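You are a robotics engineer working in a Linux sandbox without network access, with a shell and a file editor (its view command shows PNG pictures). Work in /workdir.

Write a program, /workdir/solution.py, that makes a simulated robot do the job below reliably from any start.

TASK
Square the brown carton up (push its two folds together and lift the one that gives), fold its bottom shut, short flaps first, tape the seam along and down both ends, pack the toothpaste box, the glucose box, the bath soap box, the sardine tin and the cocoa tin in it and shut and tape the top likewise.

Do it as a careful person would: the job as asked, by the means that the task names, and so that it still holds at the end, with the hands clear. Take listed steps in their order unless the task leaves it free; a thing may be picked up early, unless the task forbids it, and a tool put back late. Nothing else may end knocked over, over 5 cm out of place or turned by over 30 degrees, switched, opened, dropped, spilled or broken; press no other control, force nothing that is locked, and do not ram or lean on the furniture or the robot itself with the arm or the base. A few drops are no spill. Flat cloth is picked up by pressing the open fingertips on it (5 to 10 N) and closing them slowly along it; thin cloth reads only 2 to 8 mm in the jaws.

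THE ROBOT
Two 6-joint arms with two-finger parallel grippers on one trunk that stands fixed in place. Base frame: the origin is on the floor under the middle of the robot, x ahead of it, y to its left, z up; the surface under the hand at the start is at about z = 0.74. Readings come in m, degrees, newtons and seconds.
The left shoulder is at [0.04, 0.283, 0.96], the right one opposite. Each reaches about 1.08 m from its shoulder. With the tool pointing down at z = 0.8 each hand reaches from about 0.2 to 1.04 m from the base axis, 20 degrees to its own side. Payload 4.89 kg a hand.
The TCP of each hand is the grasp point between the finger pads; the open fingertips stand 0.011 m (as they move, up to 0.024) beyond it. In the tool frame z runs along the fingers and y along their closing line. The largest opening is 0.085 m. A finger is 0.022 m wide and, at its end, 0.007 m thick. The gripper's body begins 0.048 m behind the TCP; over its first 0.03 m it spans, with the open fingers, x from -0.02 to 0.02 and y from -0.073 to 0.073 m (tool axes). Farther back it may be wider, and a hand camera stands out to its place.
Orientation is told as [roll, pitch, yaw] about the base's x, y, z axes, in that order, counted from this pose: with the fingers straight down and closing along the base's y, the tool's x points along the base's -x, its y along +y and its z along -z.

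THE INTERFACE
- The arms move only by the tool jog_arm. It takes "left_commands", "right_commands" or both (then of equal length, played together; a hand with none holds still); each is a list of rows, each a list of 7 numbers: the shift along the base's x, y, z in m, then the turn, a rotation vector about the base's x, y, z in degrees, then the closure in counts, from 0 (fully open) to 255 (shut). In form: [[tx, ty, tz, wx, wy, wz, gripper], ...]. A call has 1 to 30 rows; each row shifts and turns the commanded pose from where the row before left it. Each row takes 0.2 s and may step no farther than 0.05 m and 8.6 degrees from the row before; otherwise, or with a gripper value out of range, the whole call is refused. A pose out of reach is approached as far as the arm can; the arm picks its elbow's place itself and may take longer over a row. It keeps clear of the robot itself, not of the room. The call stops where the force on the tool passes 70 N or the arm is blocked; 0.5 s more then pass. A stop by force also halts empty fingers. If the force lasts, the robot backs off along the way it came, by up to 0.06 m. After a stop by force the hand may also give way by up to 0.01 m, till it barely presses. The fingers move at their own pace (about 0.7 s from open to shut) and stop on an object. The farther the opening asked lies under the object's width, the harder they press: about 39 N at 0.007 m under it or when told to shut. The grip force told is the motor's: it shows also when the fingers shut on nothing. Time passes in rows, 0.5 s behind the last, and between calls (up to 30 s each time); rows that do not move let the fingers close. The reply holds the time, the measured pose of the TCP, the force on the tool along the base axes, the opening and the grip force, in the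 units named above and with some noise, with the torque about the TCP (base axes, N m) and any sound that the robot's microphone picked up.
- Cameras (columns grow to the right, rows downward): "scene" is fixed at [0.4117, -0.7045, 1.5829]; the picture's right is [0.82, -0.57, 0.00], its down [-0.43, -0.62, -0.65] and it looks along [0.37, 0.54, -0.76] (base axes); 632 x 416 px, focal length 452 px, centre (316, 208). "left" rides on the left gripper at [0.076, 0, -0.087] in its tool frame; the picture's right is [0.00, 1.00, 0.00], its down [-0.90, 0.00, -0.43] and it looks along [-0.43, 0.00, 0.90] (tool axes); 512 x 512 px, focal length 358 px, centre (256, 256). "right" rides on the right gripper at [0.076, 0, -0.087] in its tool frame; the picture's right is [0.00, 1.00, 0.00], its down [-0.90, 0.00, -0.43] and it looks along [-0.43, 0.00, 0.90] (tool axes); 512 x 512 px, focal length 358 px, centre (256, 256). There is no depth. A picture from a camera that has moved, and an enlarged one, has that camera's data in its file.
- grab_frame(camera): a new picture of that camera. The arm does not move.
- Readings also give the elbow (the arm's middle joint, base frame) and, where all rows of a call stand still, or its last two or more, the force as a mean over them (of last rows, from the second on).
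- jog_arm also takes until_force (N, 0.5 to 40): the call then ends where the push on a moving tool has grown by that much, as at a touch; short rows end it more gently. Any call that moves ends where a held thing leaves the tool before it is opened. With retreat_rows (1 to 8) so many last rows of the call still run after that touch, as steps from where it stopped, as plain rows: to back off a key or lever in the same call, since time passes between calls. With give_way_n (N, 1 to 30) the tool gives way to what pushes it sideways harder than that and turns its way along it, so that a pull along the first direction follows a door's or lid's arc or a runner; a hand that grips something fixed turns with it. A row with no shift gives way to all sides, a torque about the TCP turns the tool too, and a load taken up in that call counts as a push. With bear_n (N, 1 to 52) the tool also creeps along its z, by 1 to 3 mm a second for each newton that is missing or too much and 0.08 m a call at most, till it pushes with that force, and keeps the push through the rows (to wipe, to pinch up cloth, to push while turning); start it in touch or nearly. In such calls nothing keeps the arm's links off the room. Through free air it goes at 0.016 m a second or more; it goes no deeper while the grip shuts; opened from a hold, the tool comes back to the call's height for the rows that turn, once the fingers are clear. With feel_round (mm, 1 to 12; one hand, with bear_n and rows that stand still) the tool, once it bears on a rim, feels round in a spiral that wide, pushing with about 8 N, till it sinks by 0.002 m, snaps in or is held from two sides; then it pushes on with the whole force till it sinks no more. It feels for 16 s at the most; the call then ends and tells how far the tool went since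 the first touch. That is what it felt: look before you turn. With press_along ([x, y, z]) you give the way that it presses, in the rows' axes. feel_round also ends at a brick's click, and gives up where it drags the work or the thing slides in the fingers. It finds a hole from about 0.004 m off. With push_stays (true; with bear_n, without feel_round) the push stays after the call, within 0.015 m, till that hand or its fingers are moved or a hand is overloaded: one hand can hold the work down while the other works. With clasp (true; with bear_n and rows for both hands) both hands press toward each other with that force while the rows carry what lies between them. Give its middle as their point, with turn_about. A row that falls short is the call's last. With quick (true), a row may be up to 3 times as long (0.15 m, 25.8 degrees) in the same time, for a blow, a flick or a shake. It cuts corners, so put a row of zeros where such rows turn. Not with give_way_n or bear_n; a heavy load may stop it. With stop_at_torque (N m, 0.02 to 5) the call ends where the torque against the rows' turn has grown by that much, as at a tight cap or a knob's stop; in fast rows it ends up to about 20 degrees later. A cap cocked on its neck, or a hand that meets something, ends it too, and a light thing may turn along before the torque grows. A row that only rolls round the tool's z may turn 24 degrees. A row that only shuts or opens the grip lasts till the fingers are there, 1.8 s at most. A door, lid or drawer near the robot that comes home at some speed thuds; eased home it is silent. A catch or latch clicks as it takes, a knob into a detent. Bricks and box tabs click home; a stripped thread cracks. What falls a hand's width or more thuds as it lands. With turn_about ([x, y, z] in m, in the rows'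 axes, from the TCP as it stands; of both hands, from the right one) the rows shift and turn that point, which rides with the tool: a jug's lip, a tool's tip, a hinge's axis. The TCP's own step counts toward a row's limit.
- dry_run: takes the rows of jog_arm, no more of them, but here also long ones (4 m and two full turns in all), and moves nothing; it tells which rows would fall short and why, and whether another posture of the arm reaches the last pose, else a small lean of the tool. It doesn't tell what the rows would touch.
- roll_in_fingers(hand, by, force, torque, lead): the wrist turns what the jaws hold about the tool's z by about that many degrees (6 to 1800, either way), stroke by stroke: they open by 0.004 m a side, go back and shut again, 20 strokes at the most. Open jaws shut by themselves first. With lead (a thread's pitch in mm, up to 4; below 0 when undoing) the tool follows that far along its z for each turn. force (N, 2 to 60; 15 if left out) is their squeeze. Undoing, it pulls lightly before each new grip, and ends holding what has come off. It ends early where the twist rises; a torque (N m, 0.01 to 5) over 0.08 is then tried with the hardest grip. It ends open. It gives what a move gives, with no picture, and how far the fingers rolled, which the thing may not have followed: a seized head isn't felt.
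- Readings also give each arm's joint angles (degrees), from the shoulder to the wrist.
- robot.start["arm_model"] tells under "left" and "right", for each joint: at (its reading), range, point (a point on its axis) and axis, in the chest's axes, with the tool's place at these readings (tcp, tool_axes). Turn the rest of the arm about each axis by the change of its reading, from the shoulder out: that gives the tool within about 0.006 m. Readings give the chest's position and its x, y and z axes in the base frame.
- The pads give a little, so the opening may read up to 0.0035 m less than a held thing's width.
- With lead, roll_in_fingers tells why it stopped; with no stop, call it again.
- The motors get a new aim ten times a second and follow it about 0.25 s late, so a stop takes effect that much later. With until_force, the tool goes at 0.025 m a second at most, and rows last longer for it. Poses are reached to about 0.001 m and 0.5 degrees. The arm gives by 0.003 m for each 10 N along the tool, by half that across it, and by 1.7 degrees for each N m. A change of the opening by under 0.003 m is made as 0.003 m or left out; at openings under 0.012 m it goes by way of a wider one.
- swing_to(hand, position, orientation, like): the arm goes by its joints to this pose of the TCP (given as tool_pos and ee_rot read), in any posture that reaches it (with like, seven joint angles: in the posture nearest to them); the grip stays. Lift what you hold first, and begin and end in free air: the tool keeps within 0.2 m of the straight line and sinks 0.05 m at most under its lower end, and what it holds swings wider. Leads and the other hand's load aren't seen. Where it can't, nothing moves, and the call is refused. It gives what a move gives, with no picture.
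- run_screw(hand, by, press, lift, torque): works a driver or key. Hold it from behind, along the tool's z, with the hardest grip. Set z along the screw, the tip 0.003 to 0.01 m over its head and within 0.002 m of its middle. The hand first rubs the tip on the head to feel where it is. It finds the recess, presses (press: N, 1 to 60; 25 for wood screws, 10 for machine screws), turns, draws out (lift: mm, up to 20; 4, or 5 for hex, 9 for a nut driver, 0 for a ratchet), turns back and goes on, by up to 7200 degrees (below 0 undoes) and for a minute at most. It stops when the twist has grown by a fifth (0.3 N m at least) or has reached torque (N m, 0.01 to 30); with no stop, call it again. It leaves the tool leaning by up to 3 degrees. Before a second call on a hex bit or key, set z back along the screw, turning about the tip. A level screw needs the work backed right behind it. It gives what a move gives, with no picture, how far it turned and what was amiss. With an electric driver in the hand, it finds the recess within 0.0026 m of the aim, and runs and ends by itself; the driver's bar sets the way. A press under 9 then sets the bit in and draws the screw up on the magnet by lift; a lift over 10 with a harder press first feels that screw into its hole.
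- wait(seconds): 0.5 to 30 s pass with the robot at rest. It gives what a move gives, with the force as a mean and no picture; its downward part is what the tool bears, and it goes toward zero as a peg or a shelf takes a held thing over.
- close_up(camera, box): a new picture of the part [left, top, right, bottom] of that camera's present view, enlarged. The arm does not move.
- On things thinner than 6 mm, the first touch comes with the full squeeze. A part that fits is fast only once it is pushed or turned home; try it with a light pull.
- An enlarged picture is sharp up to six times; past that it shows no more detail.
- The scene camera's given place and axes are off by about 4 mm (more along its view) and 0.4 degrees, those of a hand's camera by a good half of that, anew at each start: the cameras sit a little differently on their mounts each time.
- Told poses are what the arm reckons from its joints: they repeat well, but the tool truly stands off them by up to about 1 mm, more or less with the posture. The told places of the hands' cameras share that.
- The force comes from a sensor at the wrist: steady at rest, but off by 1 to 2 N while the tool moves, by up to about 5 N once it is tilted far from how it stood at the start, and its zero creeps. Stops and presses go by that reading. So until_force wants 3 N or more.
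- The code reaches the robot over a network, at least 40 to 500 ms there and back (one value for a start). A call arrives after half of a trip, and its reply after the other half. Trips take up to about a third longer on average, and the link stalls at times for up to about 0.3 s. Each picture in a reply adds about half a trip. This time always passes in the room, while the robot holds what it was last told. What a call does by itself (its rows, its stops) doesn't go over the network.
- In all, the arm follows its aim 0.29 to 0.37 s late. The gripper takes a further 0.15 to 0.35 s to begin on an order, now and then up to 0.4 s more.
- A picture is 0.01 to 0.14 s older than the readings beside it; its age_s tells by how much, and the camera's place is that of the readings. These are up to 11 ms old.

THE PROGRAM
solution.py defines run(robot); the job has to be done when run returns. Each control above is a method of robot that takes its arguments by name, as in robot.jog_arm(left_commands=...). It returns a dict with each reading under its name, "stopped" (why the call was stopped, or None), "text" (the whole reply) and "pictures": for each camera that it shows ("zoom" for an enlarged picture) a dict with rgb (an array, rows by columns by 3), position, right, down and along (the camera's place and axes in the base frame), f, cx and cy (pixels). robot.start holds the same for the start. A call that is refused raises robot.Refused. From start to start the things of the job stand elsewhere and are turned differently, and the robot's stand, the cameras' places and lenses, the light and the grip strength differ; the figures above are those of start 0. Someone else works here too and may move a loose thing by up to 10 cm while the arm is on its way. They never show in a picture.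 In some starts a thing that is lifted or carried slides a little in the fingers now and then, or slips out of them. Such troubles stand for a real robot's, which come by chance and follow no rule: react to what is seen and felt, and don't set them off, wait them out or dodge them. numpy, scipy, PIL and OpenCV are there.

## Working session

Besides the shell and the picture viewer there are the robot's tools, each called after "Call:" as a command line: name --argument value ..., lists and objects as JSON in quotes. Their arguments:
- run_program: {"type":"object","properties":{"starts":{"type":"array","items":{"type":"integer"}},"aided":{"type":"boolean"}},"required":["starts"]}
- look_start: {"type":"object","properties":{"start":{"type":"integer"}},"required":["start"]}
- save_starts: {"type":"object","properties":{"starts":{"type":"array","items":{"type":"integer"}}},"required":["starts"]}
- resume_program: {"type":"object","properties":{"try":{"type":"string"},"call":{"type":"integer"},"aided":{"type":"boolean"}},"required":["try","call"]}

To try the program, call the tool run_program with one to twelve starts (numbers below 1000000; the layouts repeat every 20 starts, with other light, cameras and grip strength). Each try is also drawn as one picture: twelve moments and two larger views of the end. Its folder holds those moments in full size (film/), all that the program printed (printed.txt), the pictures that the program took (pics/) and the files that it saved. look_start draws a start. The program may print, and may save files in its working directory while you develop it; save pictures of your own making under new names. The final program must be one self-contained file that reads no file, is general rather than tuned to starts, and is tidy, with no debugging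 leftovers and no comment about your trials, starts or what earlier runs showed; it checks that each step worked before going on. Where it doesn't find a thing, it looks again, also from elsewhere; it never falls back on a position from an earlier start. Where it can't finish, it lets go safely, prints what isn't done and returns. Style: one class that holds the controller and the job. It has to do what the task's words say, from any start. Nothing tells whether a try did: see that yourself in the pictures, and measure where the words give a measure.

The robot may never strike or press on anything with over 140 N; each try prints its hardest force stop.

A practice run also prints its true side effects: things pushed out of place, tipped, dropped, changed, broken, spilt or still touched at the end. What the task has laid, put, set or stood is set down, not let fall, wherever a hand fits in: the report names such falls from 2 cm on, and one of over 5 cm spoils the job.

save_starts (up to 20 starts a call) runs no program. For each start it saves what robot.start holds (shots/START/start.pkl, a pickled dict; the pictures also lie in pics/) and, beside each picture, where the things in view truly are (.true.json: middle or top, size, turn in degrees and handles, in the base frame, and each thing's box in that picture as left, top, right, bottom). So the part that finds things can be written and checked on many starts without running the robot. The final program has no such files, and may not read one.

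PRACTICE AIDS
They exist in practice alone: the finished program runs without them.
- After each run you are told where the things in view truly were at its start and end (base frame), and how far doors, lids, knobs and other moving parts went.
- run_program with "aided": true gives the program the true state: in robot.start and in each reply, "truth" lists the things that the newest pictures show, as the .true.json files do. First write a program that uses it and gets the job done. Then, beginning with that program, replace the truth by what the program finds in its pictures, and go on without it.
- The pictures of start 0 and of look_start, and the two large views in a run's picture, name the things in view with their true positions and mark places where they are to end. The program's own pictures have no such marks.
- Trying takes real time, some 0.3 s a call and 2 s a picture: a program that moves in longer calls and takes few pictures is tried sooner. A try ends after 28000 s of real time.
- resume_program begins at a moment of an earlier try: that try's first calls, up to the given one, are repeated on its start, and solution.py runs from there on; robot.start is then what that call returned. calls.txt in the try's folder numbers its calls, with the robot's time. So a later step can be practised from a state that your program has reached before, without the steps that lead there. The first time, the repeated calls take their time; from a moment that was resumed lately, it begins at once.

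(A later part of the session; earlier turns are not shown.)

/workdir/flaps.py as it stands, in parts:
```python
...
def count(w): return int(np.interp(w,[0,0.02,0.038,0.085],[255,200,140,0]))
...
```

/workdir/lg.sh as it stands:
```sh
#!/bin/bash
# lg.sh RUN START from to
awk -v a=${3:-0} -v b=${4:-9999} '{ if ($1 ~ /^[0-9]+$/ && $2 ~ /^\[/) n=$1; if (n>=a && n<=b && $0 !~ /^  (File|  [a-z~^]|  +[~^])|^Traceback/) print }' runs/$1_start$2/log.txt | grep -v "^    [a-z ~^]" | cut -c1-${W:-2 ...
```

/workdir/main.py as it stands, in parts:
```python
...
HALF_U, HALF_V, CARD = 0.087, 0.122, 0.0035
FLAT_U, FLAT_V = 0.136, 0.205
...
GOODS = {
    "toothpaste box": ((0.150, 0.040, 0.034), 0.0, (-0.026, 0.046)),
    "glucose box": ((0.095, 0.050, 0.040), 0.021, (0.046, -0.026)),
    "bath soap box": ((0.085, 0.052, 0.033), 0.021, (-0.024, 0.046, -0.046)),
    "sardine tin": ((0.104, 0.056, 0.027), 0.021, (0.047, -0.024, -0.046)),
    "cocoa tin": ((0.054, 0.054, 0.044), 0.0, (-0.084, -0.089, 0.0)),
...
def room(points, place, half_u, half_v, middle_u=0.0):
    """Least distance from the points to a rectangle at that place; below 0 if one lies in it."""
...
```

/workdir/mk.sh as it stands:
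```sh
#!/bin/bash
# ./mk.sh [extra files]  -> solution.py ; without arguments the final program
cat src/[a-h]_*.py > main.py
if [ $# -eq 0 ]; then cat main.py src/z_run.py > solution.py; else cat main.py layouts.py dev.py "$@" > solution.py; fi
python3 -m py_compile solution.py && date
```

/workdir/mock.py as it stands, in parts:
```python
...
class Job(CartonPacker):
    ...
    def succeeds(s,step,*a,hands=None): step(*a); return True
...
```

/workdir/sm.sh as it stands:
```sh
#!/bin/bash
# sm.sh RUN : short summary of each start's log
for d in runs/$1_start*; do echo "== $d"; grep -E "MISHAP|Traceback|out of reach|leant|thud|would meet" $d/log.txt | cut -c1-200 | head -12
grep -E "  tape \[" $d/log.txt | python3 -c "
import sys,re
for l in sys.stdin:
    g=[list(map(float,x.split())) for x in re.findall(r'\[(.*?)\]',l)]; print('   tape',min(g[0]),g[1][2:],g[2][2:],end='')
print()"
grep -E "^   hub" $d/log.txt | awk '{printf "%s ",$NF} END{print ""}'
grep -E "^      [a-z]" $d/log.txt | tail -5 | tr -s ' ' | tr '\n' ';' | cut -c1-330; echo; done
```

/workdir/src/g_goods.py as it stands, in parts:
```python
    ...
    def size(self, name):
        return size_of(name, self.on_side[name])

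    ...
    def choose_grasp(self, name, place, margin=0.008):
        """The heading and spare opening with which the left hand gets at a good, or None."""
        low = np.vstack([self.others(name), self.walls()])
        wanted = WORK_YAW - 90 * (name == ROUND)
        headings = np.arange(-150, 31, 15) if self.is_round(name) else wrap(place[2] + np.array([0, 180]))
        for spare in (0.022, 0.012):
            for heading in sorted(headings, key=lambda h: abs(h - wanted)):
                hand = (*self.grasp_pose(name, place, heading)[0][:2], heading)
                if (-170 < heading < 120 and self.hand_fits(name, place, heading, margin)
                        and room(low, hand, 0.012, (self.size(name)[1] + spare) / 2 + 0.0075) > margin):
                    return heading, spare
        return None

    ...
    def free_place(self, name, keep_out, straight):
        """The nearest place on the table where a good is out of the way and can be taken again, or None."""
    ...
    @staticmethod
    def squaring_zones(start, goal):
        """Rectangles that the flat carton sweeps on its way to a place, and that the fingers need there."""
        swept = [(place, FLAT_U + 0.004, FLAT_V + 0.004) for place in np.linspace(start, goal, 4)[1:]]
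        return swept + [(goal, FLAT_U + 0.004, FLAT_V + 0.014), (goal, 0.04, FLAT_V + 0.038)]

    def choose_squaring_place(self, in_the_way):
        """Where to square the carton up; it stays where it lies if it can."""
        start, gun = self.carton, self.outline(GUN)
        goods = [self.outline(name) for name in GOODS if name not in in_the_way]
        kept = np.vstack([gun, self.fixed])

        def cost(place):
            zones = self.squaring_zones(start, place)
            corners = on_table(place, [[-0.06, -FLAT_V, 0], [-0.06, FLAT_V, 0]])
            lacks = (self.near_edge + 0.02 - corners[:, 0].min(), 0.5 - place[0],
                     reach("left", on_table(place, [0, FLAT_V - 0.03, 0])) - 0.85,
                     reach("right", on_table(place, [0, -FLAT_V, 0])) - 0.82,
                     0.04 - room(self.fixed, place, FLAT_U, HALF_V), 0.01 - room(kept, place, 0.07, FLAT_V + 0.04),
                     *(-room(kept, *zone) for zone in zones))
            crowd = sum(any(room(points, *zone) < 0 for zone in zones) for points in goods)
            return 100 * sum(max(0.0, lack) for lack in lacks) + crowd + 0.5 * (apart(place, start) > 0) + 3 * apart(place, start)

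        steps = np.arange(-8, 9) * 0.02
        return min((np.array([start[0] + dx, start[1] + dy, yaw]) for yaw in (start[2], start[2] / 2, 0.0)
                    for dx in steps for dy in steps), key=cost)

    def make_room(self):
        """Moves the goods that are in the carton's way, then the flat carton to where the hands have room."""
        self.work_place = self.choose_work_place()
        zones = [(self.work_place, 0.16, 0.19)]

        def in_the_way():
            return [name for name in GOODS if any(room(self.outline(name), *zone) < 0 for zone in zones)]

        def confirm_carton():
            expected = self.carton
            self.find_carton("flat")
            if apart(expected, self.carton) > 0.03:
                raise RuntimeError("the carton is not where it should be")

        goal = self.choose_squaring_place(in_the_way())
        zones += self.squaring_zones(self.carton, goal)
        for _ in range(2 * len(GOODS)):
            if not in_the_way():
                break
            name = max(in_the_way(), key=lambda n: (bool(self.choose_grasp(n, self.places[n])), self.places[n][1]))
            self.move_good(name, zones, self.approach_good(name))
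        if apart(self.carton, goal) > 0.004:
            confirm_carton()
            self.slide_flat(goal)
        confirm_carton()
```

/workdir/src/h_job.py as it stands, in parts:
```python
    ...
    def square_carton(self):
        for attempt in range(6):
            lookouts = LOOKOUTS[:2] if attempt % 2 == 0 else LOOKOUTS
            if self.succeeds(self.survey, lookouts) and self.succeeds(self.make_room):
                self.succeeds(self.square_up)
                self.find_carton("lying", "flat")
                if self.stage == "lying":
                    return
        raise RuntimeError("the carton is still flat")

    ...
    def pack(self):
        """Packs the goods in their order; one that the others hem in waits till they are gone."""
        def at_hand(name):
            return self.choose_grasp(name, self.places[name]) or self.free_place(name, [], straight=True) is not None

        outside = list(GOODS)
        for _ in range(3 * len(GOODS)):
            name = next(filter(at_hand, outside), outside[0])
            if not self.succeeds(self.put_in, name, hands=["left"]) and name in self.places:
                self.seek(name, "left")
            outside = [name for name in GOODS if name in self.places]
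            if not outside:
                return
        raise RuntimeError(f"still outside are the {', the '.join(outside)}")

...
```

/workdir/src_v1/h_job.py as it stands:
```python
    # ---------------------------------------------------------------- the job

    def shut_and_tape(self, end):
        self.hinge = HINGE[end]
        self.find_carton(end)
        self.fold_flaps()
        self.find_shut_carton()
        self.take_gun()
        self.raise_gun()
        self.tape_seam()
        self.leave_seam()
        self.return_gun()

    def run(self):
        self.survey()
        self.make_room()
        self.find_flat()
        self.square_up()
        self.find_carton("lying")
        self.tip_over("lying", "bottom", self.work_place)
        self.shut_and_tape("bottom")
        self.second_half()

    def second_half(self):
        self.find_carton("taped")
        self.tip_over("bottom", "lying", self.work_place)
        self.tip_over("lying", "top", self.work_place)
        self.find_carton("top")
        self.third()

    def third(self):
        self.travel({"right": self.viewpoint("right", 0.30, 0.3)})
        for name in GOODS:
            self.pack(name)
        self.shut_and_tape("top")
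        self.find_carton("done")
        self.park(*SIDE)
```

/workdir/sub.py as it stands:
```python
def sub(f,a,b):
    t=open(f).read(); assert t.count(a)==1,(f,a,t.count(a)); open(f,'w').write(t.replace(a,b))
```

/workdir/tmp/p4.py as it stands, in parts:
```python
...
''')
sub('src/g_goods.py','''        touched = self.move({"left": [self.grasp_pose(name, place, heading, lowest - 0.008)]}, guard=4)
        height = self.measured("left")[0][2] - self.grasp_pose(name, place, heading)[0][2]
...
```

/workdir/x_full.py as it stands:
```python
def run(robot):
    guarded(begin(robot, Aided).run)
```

```bash
cd /workdir; python3 - <<'E'
from sub import sub
g='src/g_goods.py'; h='src/h_job.py'
sub(g,'''                     0.04 - room(self.fixed, place, FLAT_U, HALF_V), 0.01 - room(kept, place, 0.07, FLAT_V + 0.04),
''','''                     0.04 - room(self.fixed, place, FLAT_U, HALF_V), 0.015 - room(kept, *zones[-1]),
''')
sub(g,'''    def squaring_zones(start, goal):''','''    def squaring_zones(start, goal, margin):''')
sub(g,'''(goal, 0.04, FLAT_V + 0.038)]''','''(goal, 0.052 + margin, FLAT_V + 0.038 + margin)]''')
sub(g,'''    def choose_squaring_place(self, in_the_way):''','''    def choose_squaring_place(self, in_the_way, margin):''')
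sub(g,'''self.squaring_zones(start, place)''','''self.squaring_zones(start, place, margin)''')
sub(g,'''    def make_room(self):''','''    def make_room(self, margin):''')
sub(g,'''self.choose_squaring_place(in_the_way())
        zones += self.squaring_zones(self.carton, goal)''','''self.choose_squaring_place(in_the_way(), margin)
        zones += self.squaring_zones(self.carton, goal, margin)''')
sub(g,'''(self.size(name)[1] + spare) / 2 + 0.0075) > margin''','''(self.size(name)[1] + spare) / 2 + 0.011) > margin''')
sub(h,'''self.succeeds(self.make_room):''','''self.succeeds(self.make_room, 0.004 * attempt):''')
sub(h,'''        """Packs the goods in their order; one that the others hem in waits till they are gone."""
        def at_hand(name):
            return self.choose_grasp(name, self.places[name]) or self.free_place(name, [], straight=True) is not None

        outside = list(GOODS)
        for _ in range(3 * len(GOODS)):
            name = next(filter(at_hand, outside), outside[0])
''','''        """Packs the goods in their order; one that the others hem in, or that keeps failing, waits till later."""
        def trouble(name):
            hemmed_in = not self.choose_grasp(name, self.places[name]) and self.free_place(name, [], straight=True) is None
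            return tried.count(name) // 3 + hemmed_in

        outside, tried = list(GOODS), []
        while len(tried) < 3 * len(GOODS):
            name = min(outside, key=trouble)
            tried.append(name)
''')
E
./mk.sh; OMP_NUM_THREADS=1 python3 mock.py | grep -v "^The carton" | cut -c1-200
```

```text
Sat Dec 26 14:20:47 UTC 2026
0 t=616 calls=269 edge 0.51 work [ 0.645 -0.15 ] bath[0.03 0.04] coco[0.145 0.23 ] flat[-0.04   0.04   4.288] sard-drag[-0.106  0.075] lifts 8 23 3 6 0
1 t=584 calls=252 edge 0.46 work [ 0.59 -0.2 ] flat[-0.02 -0.02  0.  ] gluc-drag[-0.044  0.026] lifts 3 11 18 0 7
2 t=595 calls=265 edge 0.36 work [ 0.56 -0.23] coco[-0.005  0.083] bath[0.037 0.208] gluc[0.032 0.045] lifts 2 4 3 18 3
3 t=585 calls=262 edge 0.36 work [ 0.575 -0.21 ] gluc[0.048 0.077] bath[-0.07   0.063] flat[-0.06  0.06  0.  ] lifts 0 2 23 4 4
4 t=556 calls=244 edge 0.36 work [ 0.575 -0.21 ] flat[ 0.    -0.02  -2.991] lifts 0 0 9 0 8
5 t=548 calls=238 edge 0.46 work [ 0.595 -0.2  ]  lifts 2 10 0 7 3
6 t=564 calls=244 edge 0.46 work [ 0.595 -0.2  ] toot-drag[-0.081  0.024] lifts 4 0 3 6 14
7 t=578 calls=252 edge 0.41 work [ 0.575 -0.21 ] gluc[-0.     0.097] bath-drag[-0.046  0.034] lifts 4 3 6 4 13
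8 t=585 calls=258 edge 0.51 work [ 0.64 -0.15] bath[-0.091  0.241] flat[-0.06  0.04  0.  ] toot-drag[-0.021  0.117] lifts 4 2 9 8 0
9 t=555 calls=244 edge 0.46 work [ 0.595 -0.2  ] flat[ 0.   -0.02  0.  ] lifts 13 3 7 5 5
10 t=545 calls=238 edge 0.37 work [ 0.575 -0.21 ]  lifts 5 8 7 0 14
11 t=579 calls=256 edge 0.51 work [ 0.64 -0.15] gluc[0.022 0.268] coco[0.173 0.03 ] lifts 7 14 0 13 4
12 t=570 calls=249 edge 0.46 work [ 0.595 -0.21 ] flat[ 0.     0.    -4.675] toot-drag[-0.008  0.012] lifts 0 0 5 3 12
13 t=551 calls=239 edge 0.42 work [ 0.575 -0.21 ]  lifts 6 0 5 5 14
14 t=542 calls=238 edge 0.41 work [ 0.56 -0.23]  lifts 5 3 5 2 16
15 t=619 calls=276 edge 0.46 work [ 0.595 -0.2  ] sard[-0.009  0.036] gluc[0.045 0.012] coco[0.116 0.148] flat[-0.02   0.02   8.466] toot-drag[-0.1    0.061] lifts 2 8 5 22 6
16 t=551 calls=238 edge 0.36 work [ 0.575 -0.21 ]  lifts 2 0 23 1 7
17 t=565 calls=244 edge 0.36 work [ 0.575 -0.21 ] flat[ 0.   -0.04  0.  ] lifts 0 8 10 0 11
18 t=602 calls=263 edge 0.46 work [ 0.595 -0.2  ] coco[0.007 0.266] gluc-drag[0.029 0.035] flat[-0.04   0.02  12.458] toot-drag[-0.044  0.146] lifts 11 4 3 16 11
19 t=545 calls=239 edge 0.36 work [ 0.575 -0.21 ]  lifts 2 0 20 0 13
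flat swing:672 L gluc 1 6@4
flat swing:672 L coco 1 2@16
top open take_good:1077 L coco 1 2@10
```

```bash
cd /workdir; ./mk.sh x_full.py
```

```text
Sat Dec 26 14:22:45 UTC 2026
```

Call:
run_program --starts '[50,51,56,58]' --aided true

```text
start 50: the program ran to its end; ended at 713 s after 359 calls; force stops 0; side effects: none; picture: runs/028_start50/film.png
truly, at the start (base frame, m): brown carton middle [0.542, -0.159, 0.742], turned -94.0 degrees; toothpaste box middle [0.647, 0.103, 0.757], turned -85.0 degrees; brown carton inside top [0.497, -0.156, 0.828], turned -94.0 degrees; glucose box middle [0.499, 0.227, 0.76], turned 82.0 degrees; bath soap box middle [0.505, 0.051, 0.756], turned 88.0 degrees; sardine tin middle [0.74, 0.091, 0.753], turned 102.0 degrees; cocoa tin middle [0.426, 0.048, 0.762], turned -108.0 degrees; brown carton back top flap middle [0.625, -0.335, 0.752], turned to 0.0 degrees (shut 90.0, open 0.0); brown carton back wall middle [0.531, -0.329, 0.752], turned to 178.0 degrees (shut 90.0, open 0.0); red tape gun middle [0.621, -0.588, 0.769], turned 25.0 degrees; brown carton back bottom flap middle [0.437, -0.323, 0.752], turned to 0.0 degrees (shut 90.0, open 0.0); brown carton front top flap middle [0.635, -0.165, 0.742], turned to 0.0 degrees (shut 90.0, open 0.0); brown carton left top flap middle [0.634, -0.13, 0.749], turned to 0.0 degrees (shut 90.0, open 0.0); carton leaflet middle [0.943, -0.24, 0.873], turned -87.0 degrees; brown carton left wall middle [0.544, -0.124, 0.749], turned to 2.0 degrees (shut 90.0, open 0.0)
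truly, at the end (base frame, m): brown carton middle [0.653, -0.181, 0.792], turned -67.0 degrees; red tape gun middle [0.622, -0.586, 0.769], turned 27.0 degrees; brown carton right wall middle [0.622, -0.327, 0.792], turned to 90.0 degrees (shut 90.0, open 0.0)
truly, parts that move: brown carton back top flap turns from 90 (shut) to 0 (open) degrees: 0 at the start, -1.6 to 90.3 on the way, 90.1 at the end; brown carton back wall turns from 90 (shut) to 0 (open) degrees: 178 at the start, 45 to 178 on the way, 90 at the end; brown carton back bottom flap turns from 90 (shut) to 0 (open) degrees: 0 at the start, -0.1 to 90.3 on the way, 90 at the end; brown carton front top flap turns from 90 (shut) to 0 (open) degrees: 0 at the start, 0 to 90.3 on the way, 90.2 at the end; brown carton left top flap turns from 90 (shut) to 0 (open) degrees: 0 at the start, 0 to 92.1 on the way, 89.9 at the end; brown carton left wall turns from 90 (shut) to 0 (open) degrees: 2 at the start, 2 to 135 on the way, 90 at the end; brown carton left bottom flap turns from 90 (shut) to 0 (open) degrees: 0 at the start, 0 to 93.8 on the way, 89.7 at the end; brown carton front bottom flap turns from 90 (shut) to 0 (open) degrees: 0 at the start, 0 to 90.3 on the way, 90 at the end
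Mishap: stopped in row 1 (left hand): the held thing left the tool; the commanded pose is now the measured one
The carton is packed and taped.

start 51: the program ran to its end; ended at 694 s after 362 calls; force stops 0; side effects: none; picture: runs/028_start51/film.png
truly, at the start (base frame, m): toothpaste box middle [0.853, 0.16, 0.757], turned 56.0 degrees; brown carton inside top [0.665, -0.165, 0.828], turned -90.0 degrees; glucose box middle [0.783, 0.013, 0.76], turned 159.0 degrees; bath soap box middle [0.719, 0.203, 0.756], turned 50.0 degrees; sardine tin middle [0.577, 0.168, 0.753], turned -64.0 degrees; cocoa tin middle [0.614, 0.013, 0.762], turned -102.0 degrees; brown carton back bottom flap middle [0.616, -0.335, 0.752], turned to 0.0 degrees (shut 90.0, open 0.0); brown carton right bottom flap middle [0.62, -0.37, 0.745], turned to -0.0 degrees (shut 90.0, open 0.0); brown carton back wall middle [0.71, -0.335, 0.752], turned to 178.0 degrees (shut 90.0, open 0.0); brown carton front bottom flap middle [0.616, -0.165, 0.742], turned to 0.0 degrees (shut 90.0, open 0.0); brown carton right wall middle [0.71, -0.371, 0.745], turned to 2.0 degrees (shut 90.0, open 0.0); brown carton left bottom flap middle [0.62, -0.13, 0.749], turned to 0.0 degrees (shut 90.0, open 0.0); brown carton left wall middle [0.71, -0.13, 0.749], turned to 2.0 degrees (shut 90.0, open 0.0); brown carton back top flap middle [0.804, -0.335, 0.752], turned to 0.0 degrees (shut 90.0, open 0.0); brown carton right top flap middle [0.8, -0.37, 0.745], turned to -0.0 degrees (shut 90.0, open 0.0); brown carton front top flap middle [0.804, -0.165, 0.742], turned to 0.0 degrees (shut 90.0, open 0.0)
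truly, at the end (base frame, m): brown carton middle [0.72, -0.123, 0.792], turned -70.0 degrees; red tape gun middle [0.727, -0.599, 0.769], turned 11.0 degrees
truly, parts that move: brown carton back bottom flap turns from 90 (shut) to 0 (open) degrees: 0 at the start, -0.7 to 90.3 on the way, 90 at the end; brown carton right bottom flap turns from 90 (shut) to 0 (open) degrees: -0 at the start, -0 to 93.8 on the way, 89.7 at the end; brown carton back wall turns from 90 (shut) to 0 (open) degrees: 178 at the start, 45 to 178 on the way, 90.3 at the end; brown carton front bottom flap turns from 90 (shut) to 0 (open) degrees: 0 at the start, 0 to 90.3 on the way, 90 at the end; brown carton right wall turns from 90 (shut) to 0 (open) degrees: 2 at the start, 2 to 135 on the way, 89.7 at the end; brown carton left bottom flap turns from 90 (shut) to 0 (open) degrees: 0 at the start, 0 to 95.3 on the way, 89.7 at the end; brown carton left wall turns from 90 (shut) to 0 (open) degrees: 2 at the start, 2 to 135 on the way, 89.7 at the end; brown carton back top flap turns from 90 (shut) to 0 (open) degrees: 0 at the start, -1.1 to 90.3 on the way, 90.1 at the end
Mishap: stopped in row 8 (right hand): the held thing left the tool; the commanded pose is now the measured one
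The carton is packed and taped.

start 56: the program ran to its end; ended at 713 s after 319 calls; force stops 0; side effects: none; picture: runs/028_start56/film.png
truly, at the start (base frame, m): brown carton middle [0.514, -0.087, 0.742], turned -90.0 degrees; toothpaste box middle [0.758, 0.179, 0.757], turned 50.0 degrees; brown carton inside top [0.47, -0.087, 0.828], turned -90.0 degrees; glucose box middle [0.612, 0.161, 0.76], turned 138.0 degrees; bath soap box middle [0.483, 0.36, 0.756], turned 28.0 degrees; sardine tin middle [0.62, 0.312, 0.753], turned -60.0 degrees; cocoa tin middle [0.497, 0.132, 0.762], turned -100.0 degrees; brown carton back top flap middle [0.609, -0.256, 0.752], turned to 0.0 degrees (shut 90.0, open 0.0); brown carton right top flap middle [0.606, -0.291, 0.745], turned to -0.0 degrees (shut 90.0, open 0.0); brown carton front top flap middle [0.608, -0.086, 0.742], turned to 0.0 degrees (shut 90.0, open 0.0); brown carton back wall middle [0.515, -0.257, 0.752], turned to 178.0 degrees (shut 90.0, open 0.0); brown carton left top flap middle [0.604, -0.051, 0.749], turned to 0.0 degrees (shut 90.0, open 0.0); brown carton right wall middle [0.516, -0.292, 0.745], turned to 2.0 degrees (shut 90.0, open 0.0); carton leaflet middle [0.945, -0.128, 0.873], turned -94.0 degrees; brown carton left wall middle [0.514, -0.052, 0.749], turned to 2.0 degrees (shut 90.0, open 0.0); brown carton back bottom flap middle [0.421, -0.258, 0.752], turned to 0.0 degrees (shut 90.0, open 0.0)
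truly, at the end (base frame, m): brown carton middle [0.656, -0.18, 0.792], turned -69.0 degrees; red tape gun middle [0.619, -0.507, 0.769], turned -1.0 degrees; brown carton right wall middle [0.619, -0.326, 0.792], turned to 89.7 degrees (shut 90.0, open 0.0)
truly, parts that move: brown carton back top flap turns from 90 (shut) to 0 (open) degrees: 0 at the start, -1.3 to 90.3 on the way, 90.1 at the end; brown carton right top flap turns from 90 (shut) to 0 (open) degrees: -0 at the start, -0 to 92.7 on the way, 89.9 at the end; brown carton front top flap turns from 90 (shut) to 0 (open) degrees: 0 at the start, -0.1 to 90.3 on the way, 90.2 at the end; brown carton back wall turns from 90 (shut) to 0 (open) degrees: 178 at the start, 45 to 178 on the way, 90.3 at the end; brown carton left top flap turns from 90 (shut) to 0 (open) degrees: 0 at the start, 0 to 92.5 on the way, 89.9 at the end; brown carton right wall turns from 90 (shut) to 0 (open) degrees: 2 at the start, 2 to 135 on the way, 89.7 at the end; brown carton left wall turns from 90 (shut) to 0 (open) degrees: 2 at the start, 2 to 135 on the way, 89.7 at the end; brown carton back bottom flap turns from 90 (shut) to 0 (open) degrees: 0 at the start, 0 to 90.3 on the way, 90 at the end
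The carton is packed and taped.

start 58: the program ran to its end; ended at 848 s after 418 calls; force stops 0; side effects: none; picture: runs/028_start58/film.png
truly, at the start (base frame, m): toothpaste box middle [0.902, 0.034, 0.757], turned -9.0 degrees; brown carton inside top [0.744, -0.201, 0.828], turned -102.0 degrees; glucose box middle [0.73, -0.035, 0.76], turned -177.0 degrees; bath soap box middle [0.734, 0.127, 0.756], turned -163.0 degrees; sardine tin middle [0.582, 0.089, 0.753], turned -92.0 degrees; cocoa tin middle [0.613, -0.067, 0.762], turned 124.0 degrees; brown carton back bottom flap middle [0.66, -0.356, 0.752], turned to 0.0 degrees (shut 90.0, open 0.0); brown carton right bottom flap middle [0.656, -0.391, 0.745], turned to -0.0 degrees (shut 90.0, open 0.0); brown carton back wall middle [0.752, -0.376, 0.752], turned to 178.0 degrees (shut 90.0, open 0.0); brown carton right wall middle [0.744, -0.411, 0.745], turned to 2.0 degrees (shut 90.0, open 0.0); brown carton front bottom flap middle [0.696, -0.19, 0.742], turned to 0.0 degrees (shut 90.0, open 0.0); brown carton left bottom flap middle [0.707, -0.157, 0.749], turned to 0.0 degrees (shut 90.0, open 0.0); brown carton back top flap middle [0.843, -0.396, 0.752], turned to 0.0 degrees (shut 90.0, open 0.0); brown carton right top flap middle [0.832, -0.43, 0.745], turned to -0.0 degrees (shut 90.0, open 0.0); brown carton left wall middle [0.795, -0.176, 0.749], turned to 2.0 degrees (shut 90.0, open 0.0)
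truly, at the end (base frame, m): brown carton middle [0.668, -0.174, 0.792], turned -71.0 degrees; red tape gun middle [0.697, -0.669, 0.769], turned 1.0 degrees
truly, parts that move: brown carton back bottom flap turns from 90 (shut) to 0 (open) degrees: 0 at the start, -0.5 to 90.3 on the way, 90 at the end; brown carton right bottom flap turns from 90 (shut) to 0 (open) degrees: -0 at the start, -0 to 93.4 on the way, 89.7 at the end; brown carton back wall turns from 90 (shut) to 0 (open) degrees: 178 at the start, 45 to 178 on the way, 90.4 at the end; brown carton right wall turns from 90 (shut) to 0 (open) degrees: 2 at the start, 2 to 135 on the way, 89.6 at the end; brown carton front bottom flap turns from 90 (shut) to 0 (open) degrees: 0 at the start, -0.1 to 90.3 on the way, 90 at the end; brown carton left bottom flap turns from 90 (shut) to 0 (open) degrees: 0 at the start, 0 to 93.6 on the way, 89.7 at the end; brown carton back top flap turns from 90 (shut) to 0 (open) degrees: 0 at the start, -2.1 to 90.3 on the way, 90.1 at the end; brown carton right top flap turns from 90 (shut) to 0 (open) degrees: -0 at the start, -0 to 92.7 on the way, 89.9 at the end
Mishap: nothing is where a hand should press
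The carton is packed and taped.
```

```bash
cd /workdir; ./sm.sh 028; for s in 50 51 58; do n=$(grep -B1 MISHAP runs/028_start$s/log.txt | head -1 | cut -d' ' -f1); echo "--- $s $n"; W=150 ./lg.sh 028 $s $((n-8)) $((n+14)); done
```

```text
== runs/028_start50
   MISHAP RuntimeError('stopped in row 1 (left hand): the held thing left the tool; the commanded pose is now the measured one')
   tape 0.51 [0.58, 0.6] [0.55, 0.54]   tape 0.5 [0.6, 0.61] [0.47, 0.47]
0.0 0.0 -0.7 0.0 0.0 -0.3 
 toothpaste box (2,-24,23) -0.9864544332314722 7; glucose box (21,46,27) -0.9864544332314722 0; bath soap box (23,-21,56) 0.013545566768527806 7; sardine tin (23,46,60) 1.0135455667685278 0; cocoa tin (-1,-88,29) 56.01354556676853 0;

== runs/028_start51
   MISHAP RuntimeError('stopped in row 8 (right hand): the held thing left the tool; the commanded pose is now the measured one')
   tape 0.65 [0.65, 0.64] [0.71, 0.71]   tape 0.6 [0.64, 0.7] [0.58, 0.57]
0.0 0.0 0.0 -1.4 0.0 0.0 -0.8 
 toothpaste box (-1,-24,23) 0.03706025455740303 7; glucose box (20,47,27) 0.037060254557388816 0; bath soap box (21,-20,56) 0.03706025455740303 7; sardine tin (21,47,60) 0.03706025455740303 0; cocoa tin (0,-83,29) 64.03706025455739 0;

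== runs/028_start56
   tape 0.52 [0.69, 0.69] [0.68, 0.63]   tape 0.46 [0.63, 0.65] [0.54, 0.54]
0.0 0.0 -1.5 0.0 0.0 -1.5 
 toothpaste box (3,-24,23) 0.3950012202895863 6; glucose box (23,47,27) 0.3950012202896005 0; bath soap box (23,-20,56) -0.6049987797104137 6; sardine tin (24,48,61) -0.6049987797104137 0; cocoa tin (-0,-86,29) 64.3950012202896 0;

== runs/028_start58
   MISHAP RuntimeError('nothing is where a hand should press')
   tape 0.64 [0.62, 0.63] [0.7, 0.68]   tape 0.62 [0.57, 0.56] [0.62, 0.58]
0.0 0.0 0.6 0.0 0.0 -0.0 
 toothpaste box (3,-25,23) -0.18555018974772963 7; glucose box (20,45,27) -0.18555018974774384 0; bath soap box (23,-20,56) -0.18555018974774384 7; sardine tin (23,47,60) -0.18555018974774384 0; cocoa tin (1,-87,29) -71.18555018974774 0;

--- 50 242
234 [460] lower_good:1098 L(577,-162,812) F(-0.9,0.4,0.8) w64  bbf=90 C(656,-181,792)y20t90 fbf=90 lbf=90
235 [462] put_in:1154 L(576,-161,988) F(-1.0,0.3,-0.2) w64  bbf=90 C(656,-181,792)y20t90 fbf=90 lbf=90
236 [466] approach_good:1065 L(424,43,900) F(-1.5,-0.4,2.4) w84  C(656,-181,792)y20t90 lbf=90
   thing cocoa tin [   0.4218    0.0494 -128.8225]  q0.99 (-4,1,0) on
238 [469] take_good:1076 L(422,50,824) F(-1.1,-0.1,1.4) w76  bbf=90 C(656,-181,792)y20t90 lbf=90
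239 [472] take_good:1077 L(422,49,780) F(-1.3,-0.2,1.1) w76  bbf=90 C(656,-181,792)y20t90 fbf=90 lbf=90
240 [474] take_good:1079 L(422,49,780) F(-1.7,-0.6,1.0) w53  bbf=90 C(656,-181,792)y20t90 fbf=90 lbf=90
241 [476] take_good:1085 L(421,49,842) F(-1.3,-0.6,1.1) w46  bbf=90 C(656,-181,792)y20t90 lbf=90
242 [476] put_in:1143 L(423,49,842) F(-0.9,-0.3,0.8) w15 STOP row 1 (left hand): the held thing left the tool; the commanded p  bbf=90 C(656,-181,792)
   MISHAP RuntimeError('stopped in row 1 (left hand): the held thing left the tool; the commanded pose is now the measured one')
243 [478] let_go:1231 L(423,49,842) F(-1.4,-0.5,0.8) w0  bbf=90 C(656,-181,792)y20t90 lbf=90
244 [479] let_go:1240 L(423,49,842) F(-1.3,-0.4,0.8) w11  bbf=90 C(656,-181,792)y20t90 lbf=90
245 [482] let_go:1241 L(420,59,1038) F(-0.9,-0.3,0.5) w11  C(656,-181,792)y20t90 lbf=90
246 [485] look_over:500 L(450,110,1239) F(-1.0,-0.1,-0.2) w85  C(656,-181,792)y20t90 fbf=90
   thing cocoa tin [  0.3911   0.0478 -96.1384]  q0.93 (-2,-4,0) on
248 [490] approach_good:1065 L(391,46,901) F(-1.8,-0.3,1.5) w85  C(656,-181,792)y20t90 lbf=90
   thing cocoa tin [  0.389    0.0538 -94.0181]  q0.93 (-4,2,0) on
250 [492] take_good:1076 L(389,54,824) F(-1.5,-0.4,1.3) w77  bbf=90 C(656,-181,792)y20t90 lbf=90
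251 [495] take_good:1077 L(389,54,780) F(-0.2,-0.6,1.0) w77  bbf=90 C(656,-181,792)y20t90 lbf=90
252 [497] take_good:1079 L(389,54,780) F(-0.2,-1.1,1.3) w53  bbf=90 C(656,-181,792)y20t90 lbf=90
253 [499] take_good:1085 L(389,53,842) F(-1.1,-0.1,-0.4) w53  bbf=90 C(656,-181,792)y20t90 lbf=90
254 [502] put_in:1143 L(560,60,1002) F(-1.4,-0.5,-0.3) w53  C(656,-181,792)y20t90 fbf=90 lbf=90
255 [503] watch_carton:592 R(685,-492,1040) F(0.2,-1.6,-1.0) w85  C(656,-181,792)y20t90 fbf=90 lbf=90
   carton top open [ 0.579  -0.2141 20.1024] q0.99 (3,-5,0)
--- 51 91
84 [161] approach_gun:838 L(604,-45,952) F(-0.1,0.3,18.1) w35 R(689,-554,1023) F(0.8,-0.2,-0.9) w61  bbf=90 C(556,-185,876)y21t90 fbf=90 ftf=2 lbf=90 
85 [165] approach_gun:838 L(604,-45,952) F(-1.1,1.6,18.9) w35 R(684,-626,899) F(0.7,-0.2,0.5) w61  bbf=90 C(556,-185,876)y21t90 fbf=90 lbf=90 rbf=90
   thing tape gun [ 0.7268 -0.6015 10.7481]  q0.99 (3,-0,1) on
87 [166] take_gun:851 L(604,-45,952) F(-0.5,0.6,17.9) w35 R(689,-623,821) F(0.3,-0.1,-0.4) w61  bbf=90 C(556,-184,876)y21t90 fbf=90 lbf=90 rbf=90
88 [169] take_gun:852 L(604,-45,952) F(-0.7,0.6,18.1) w35 R(688,-624,781) F(0.7,-0.2,-0.1) w61  bbf=90 C(556,-184,876)y21t90 fbf=90 lbf=90 rbf=90
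89 [170] take_gun:854 L(604,-45,952) F(-0.7,0.7,18.2) w35 R(688,-624,781) F(0.5,-1.7,-0.5) w22 M0.19 g28  bbf=90 C(556,-184,876)y21t90 fbf=90 lbf=90 r
   hub [0.8 2.2 0.7] sag 0.0
91 [174] take_gun:862 L(604,-45,954) F(-1.2,0.9,5.7) w34 R(749,-613,905) F(-1.9,-1.0,0.4) w0 STOP row 8 (right hand): the held thing left the tool; th
   MISHAP RuntimeError('stopped in row 8 (right hand): the held thing left the tool; the commanded pose is now the measured one')
92 [175] let_go:1231 L(604,-45,954) F(-0.6,1.0,5.7) w34 R(748,-613,904) F(-2.0,-0.9,0.3) w0  bbf=88 C(556,-184,876)y21t90 fbf=89 lbf=90 rbf=90
93 [176] let_go:1240 L(604,-45,954) F(-0.7,0.8,5.6) w34 R(748,-613,904) F(-2.0,-0.9,-0.1) w11  bbf=88 C(556,-184,876)y21t90 fbf=89 lbf=90 rbf=90
94 [178] let_go:1241 L(604,-45,954) F(-0.7,0.6,5.6) w34 R(756,-611,1039) F(-1.4,-1.3,-0.8) w11  bbf=88 C(556,-184,876)y21t90 fbf=89 ftf=2 lbf=90 rbf=9
95 [182] approach_gun:838 L(604,-45,954) F(-0.7,0.7,6.1) w34 R(688,-624,901) F(0.5,-0.5,-0.2) w60  bbf=88 C(557,-184,876)y21t90 fbf=88 lbf=90 rbf=90
   thing tape gun [ 0.736  -0.6185 -0.5317]  q0.99 (3,-0,0) on
97 [184] approach_gun:838 L(604,-45,954) F(-0.7,0.8,5.9) w34 R(694,-632,901) F(0.7,0.5,-0.7) w60  bbf=88 C(557,-184,876)y21t90 fbf=88 lbf=90 rbf=90
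   thing tape gun [ 0.736  -0.6189 -0.5112]  q0.98 (3,-1,0) on
99 [185] take_gun:851 L(604,-44,954) F(-1.0,1.1,6.9) w34 R(694,-633,821) F(0.6,-0.6,-0.3) w61  bbf=88 C(557,-184,876)y21t90 fbf=89 lbf=90 rbf=90
100 [188] take_gun:852 L(604,-44,954) F(-0.9,1.1,6.3) w34 R(694,-633,780) F(0.2,-0.9,-0.1) w60  bbf=88 C(557,-184,876)y21t90 fbf=89 lbf=90 rbf=90
101 [190] take_gun:854 L(604,-44,954) F(-0.6,1.0,6.3) w34 R(694,-633,781) F(1.0,-1.0,0.2) w22 M0.16 g28  bbf=88 C(557,-184,876)y21t90 fbf=89 lbf=90 rb
   hub [0.7 2.4 1.4] sag 0.0
103 [193] take_gun:862 L(604,-44,954) F(-1.0,1.4,6.6) w34 R(756,-634,903) F(-1.7,0.2,-4.0) w22 M0.15 g28  bbf=88 C(557,-184,876)y21t90 fbf=89 lbf=90 r
   hub [0.1 2.  3.2] sag 0.0
105 [200] ready_gun:881 L(604,-44,954) F(-1.3,2.0,6.5) w34 R(754,-543,1069) F(1.9,-0.4,-6.4) w22 M0.23 g28  bbf=88 C(557,-184,876)y21t90 fbf=89 lbf=90
--- 58 237
229 [432] press:479 L(896,36,787) F(-0.3,-1.2,1.5) w0  C(672,-170,792)y20t90 fbf=90 rbf=90
230 [434] press:479 L(896,37,786) F(0.0,-1.0,1.4) w0  C(672,-170,792)y20t90 fbf=90 rbf=90
231 [435] press:479 L(897,36,785) F(0.1,-1.1,1.3) w0  C(672,-170,792)y20t90 fbf=90 rbf=90
232 [436] press:479 L(896,36,783) F(-0.1,-1.1,1.4) w0  C(672,-170,792)y20t90 fbf=90 rbf=90
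233 [437] press:479 L(896,36,782) F(-0.2,-1.1,1.4) w0  C(672,-170,792)y20t90 fbf=90 rbf=90
234 [438] press:479 L(897,36,781) F(-0.3,-1.1,1.2) w0  C(672,-170,792)y20t90 fbf=90 rbf=90
235 [440] press:479 L(896,36,779) F(-0.1,-1.1,1.2) w0  C(672,-170,792)y20t90 fbf=90 rbf=90
236 [441] press:479 L(896,36,778) F(-0.3,-0.9,1.5) w0  C(672,-170,792)y20t90 fbf=90 rbf=90
237 [442] press:479 L(896,36,776) F(-0.3,-1.0,1.6) w0  C(672,-170,792)y20t90 fbf=90 rbf=90
   MISHAP RuntimeError('nothing is where a hand should press')
238 [444] let_go:1231 L(896,36,776) F(-0.2,-0.8,1.5) w0  C(672,-170,792)y20t90 fbf=90 rbf=90
239 [445] let_go:1240 L(896,36,776) F(-0.2,-0.9,1.6) w11  C(672,-170,792)y20t90 fbf=90 rbf=90
240 [448] let_go:1241 L(875,46,1009) F(-0.4,-0.7,0.8) w11  bbf=90 C(672,-170,792)y20t90 fbf=90 rbf=90
241 [452] look_over:500 L(451,110,1239) F(0.4,0.2,-0.3) w85  bbf=90 C(672,-170,792)y20t90 fbf=90 rbf=90
   thing toothpaste box [   0.8713   -0.0172 -185.0076]  q1.00 (1,2,1) on
243 [456] approach_good:1065 L(793,25,906) F(-0.2,-0.8,1.3) w85  C(672,-170,792)y20t90 fbf=90 lbf=90 rbf=90
   thing toothpaste box [   0.8701   -0.0192 -186.8873]  q0.92 (0,-0,-1) on
245 [460] move_good:1126 L(866,-17,804) F(-0.3,-0.8,1.0) w0  C(672,-170,792)y20t90 fbf=90 lbf=90 rbf=90
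246 [461] press:479 L(866,-17,803) F(-0.3,-0.7,1.2) w0  C(672,-170,792)y20t90 fbf=90 lbf=90 rbf=90
247 [462] press:479 L(866,-17,801) F(-0.2,-0.9,1.1) w0  C(672,-170,792)y20t90 fbf=90 lbf=90 rbf=90
248 [463] press:479 L(866,-16,800) F(-0.2,-0.8,1.2) w0  C(672,-170,792)y20t90 fbf=90 lbf=90 rbf=90
249 [465] press:479 L(866,-16,800) F(0.0,-1.0,3.3) w0  C(672,-170,792)y20t90 fbf=90 lbf=90 rbf=90
250 [466] press:479 L(866,-16,800) F(-0.1,-1.0,5.3) w0  C(672,-170,792)y20t90 fbf=90 lbf=90 rbf=90
251 [468] move_good:1128 L(791,22,800) F(1.9,-2.2,4.9) w0  C(672,-170,792)y20t90 fbf=90 lbf=90 rbf=90
```

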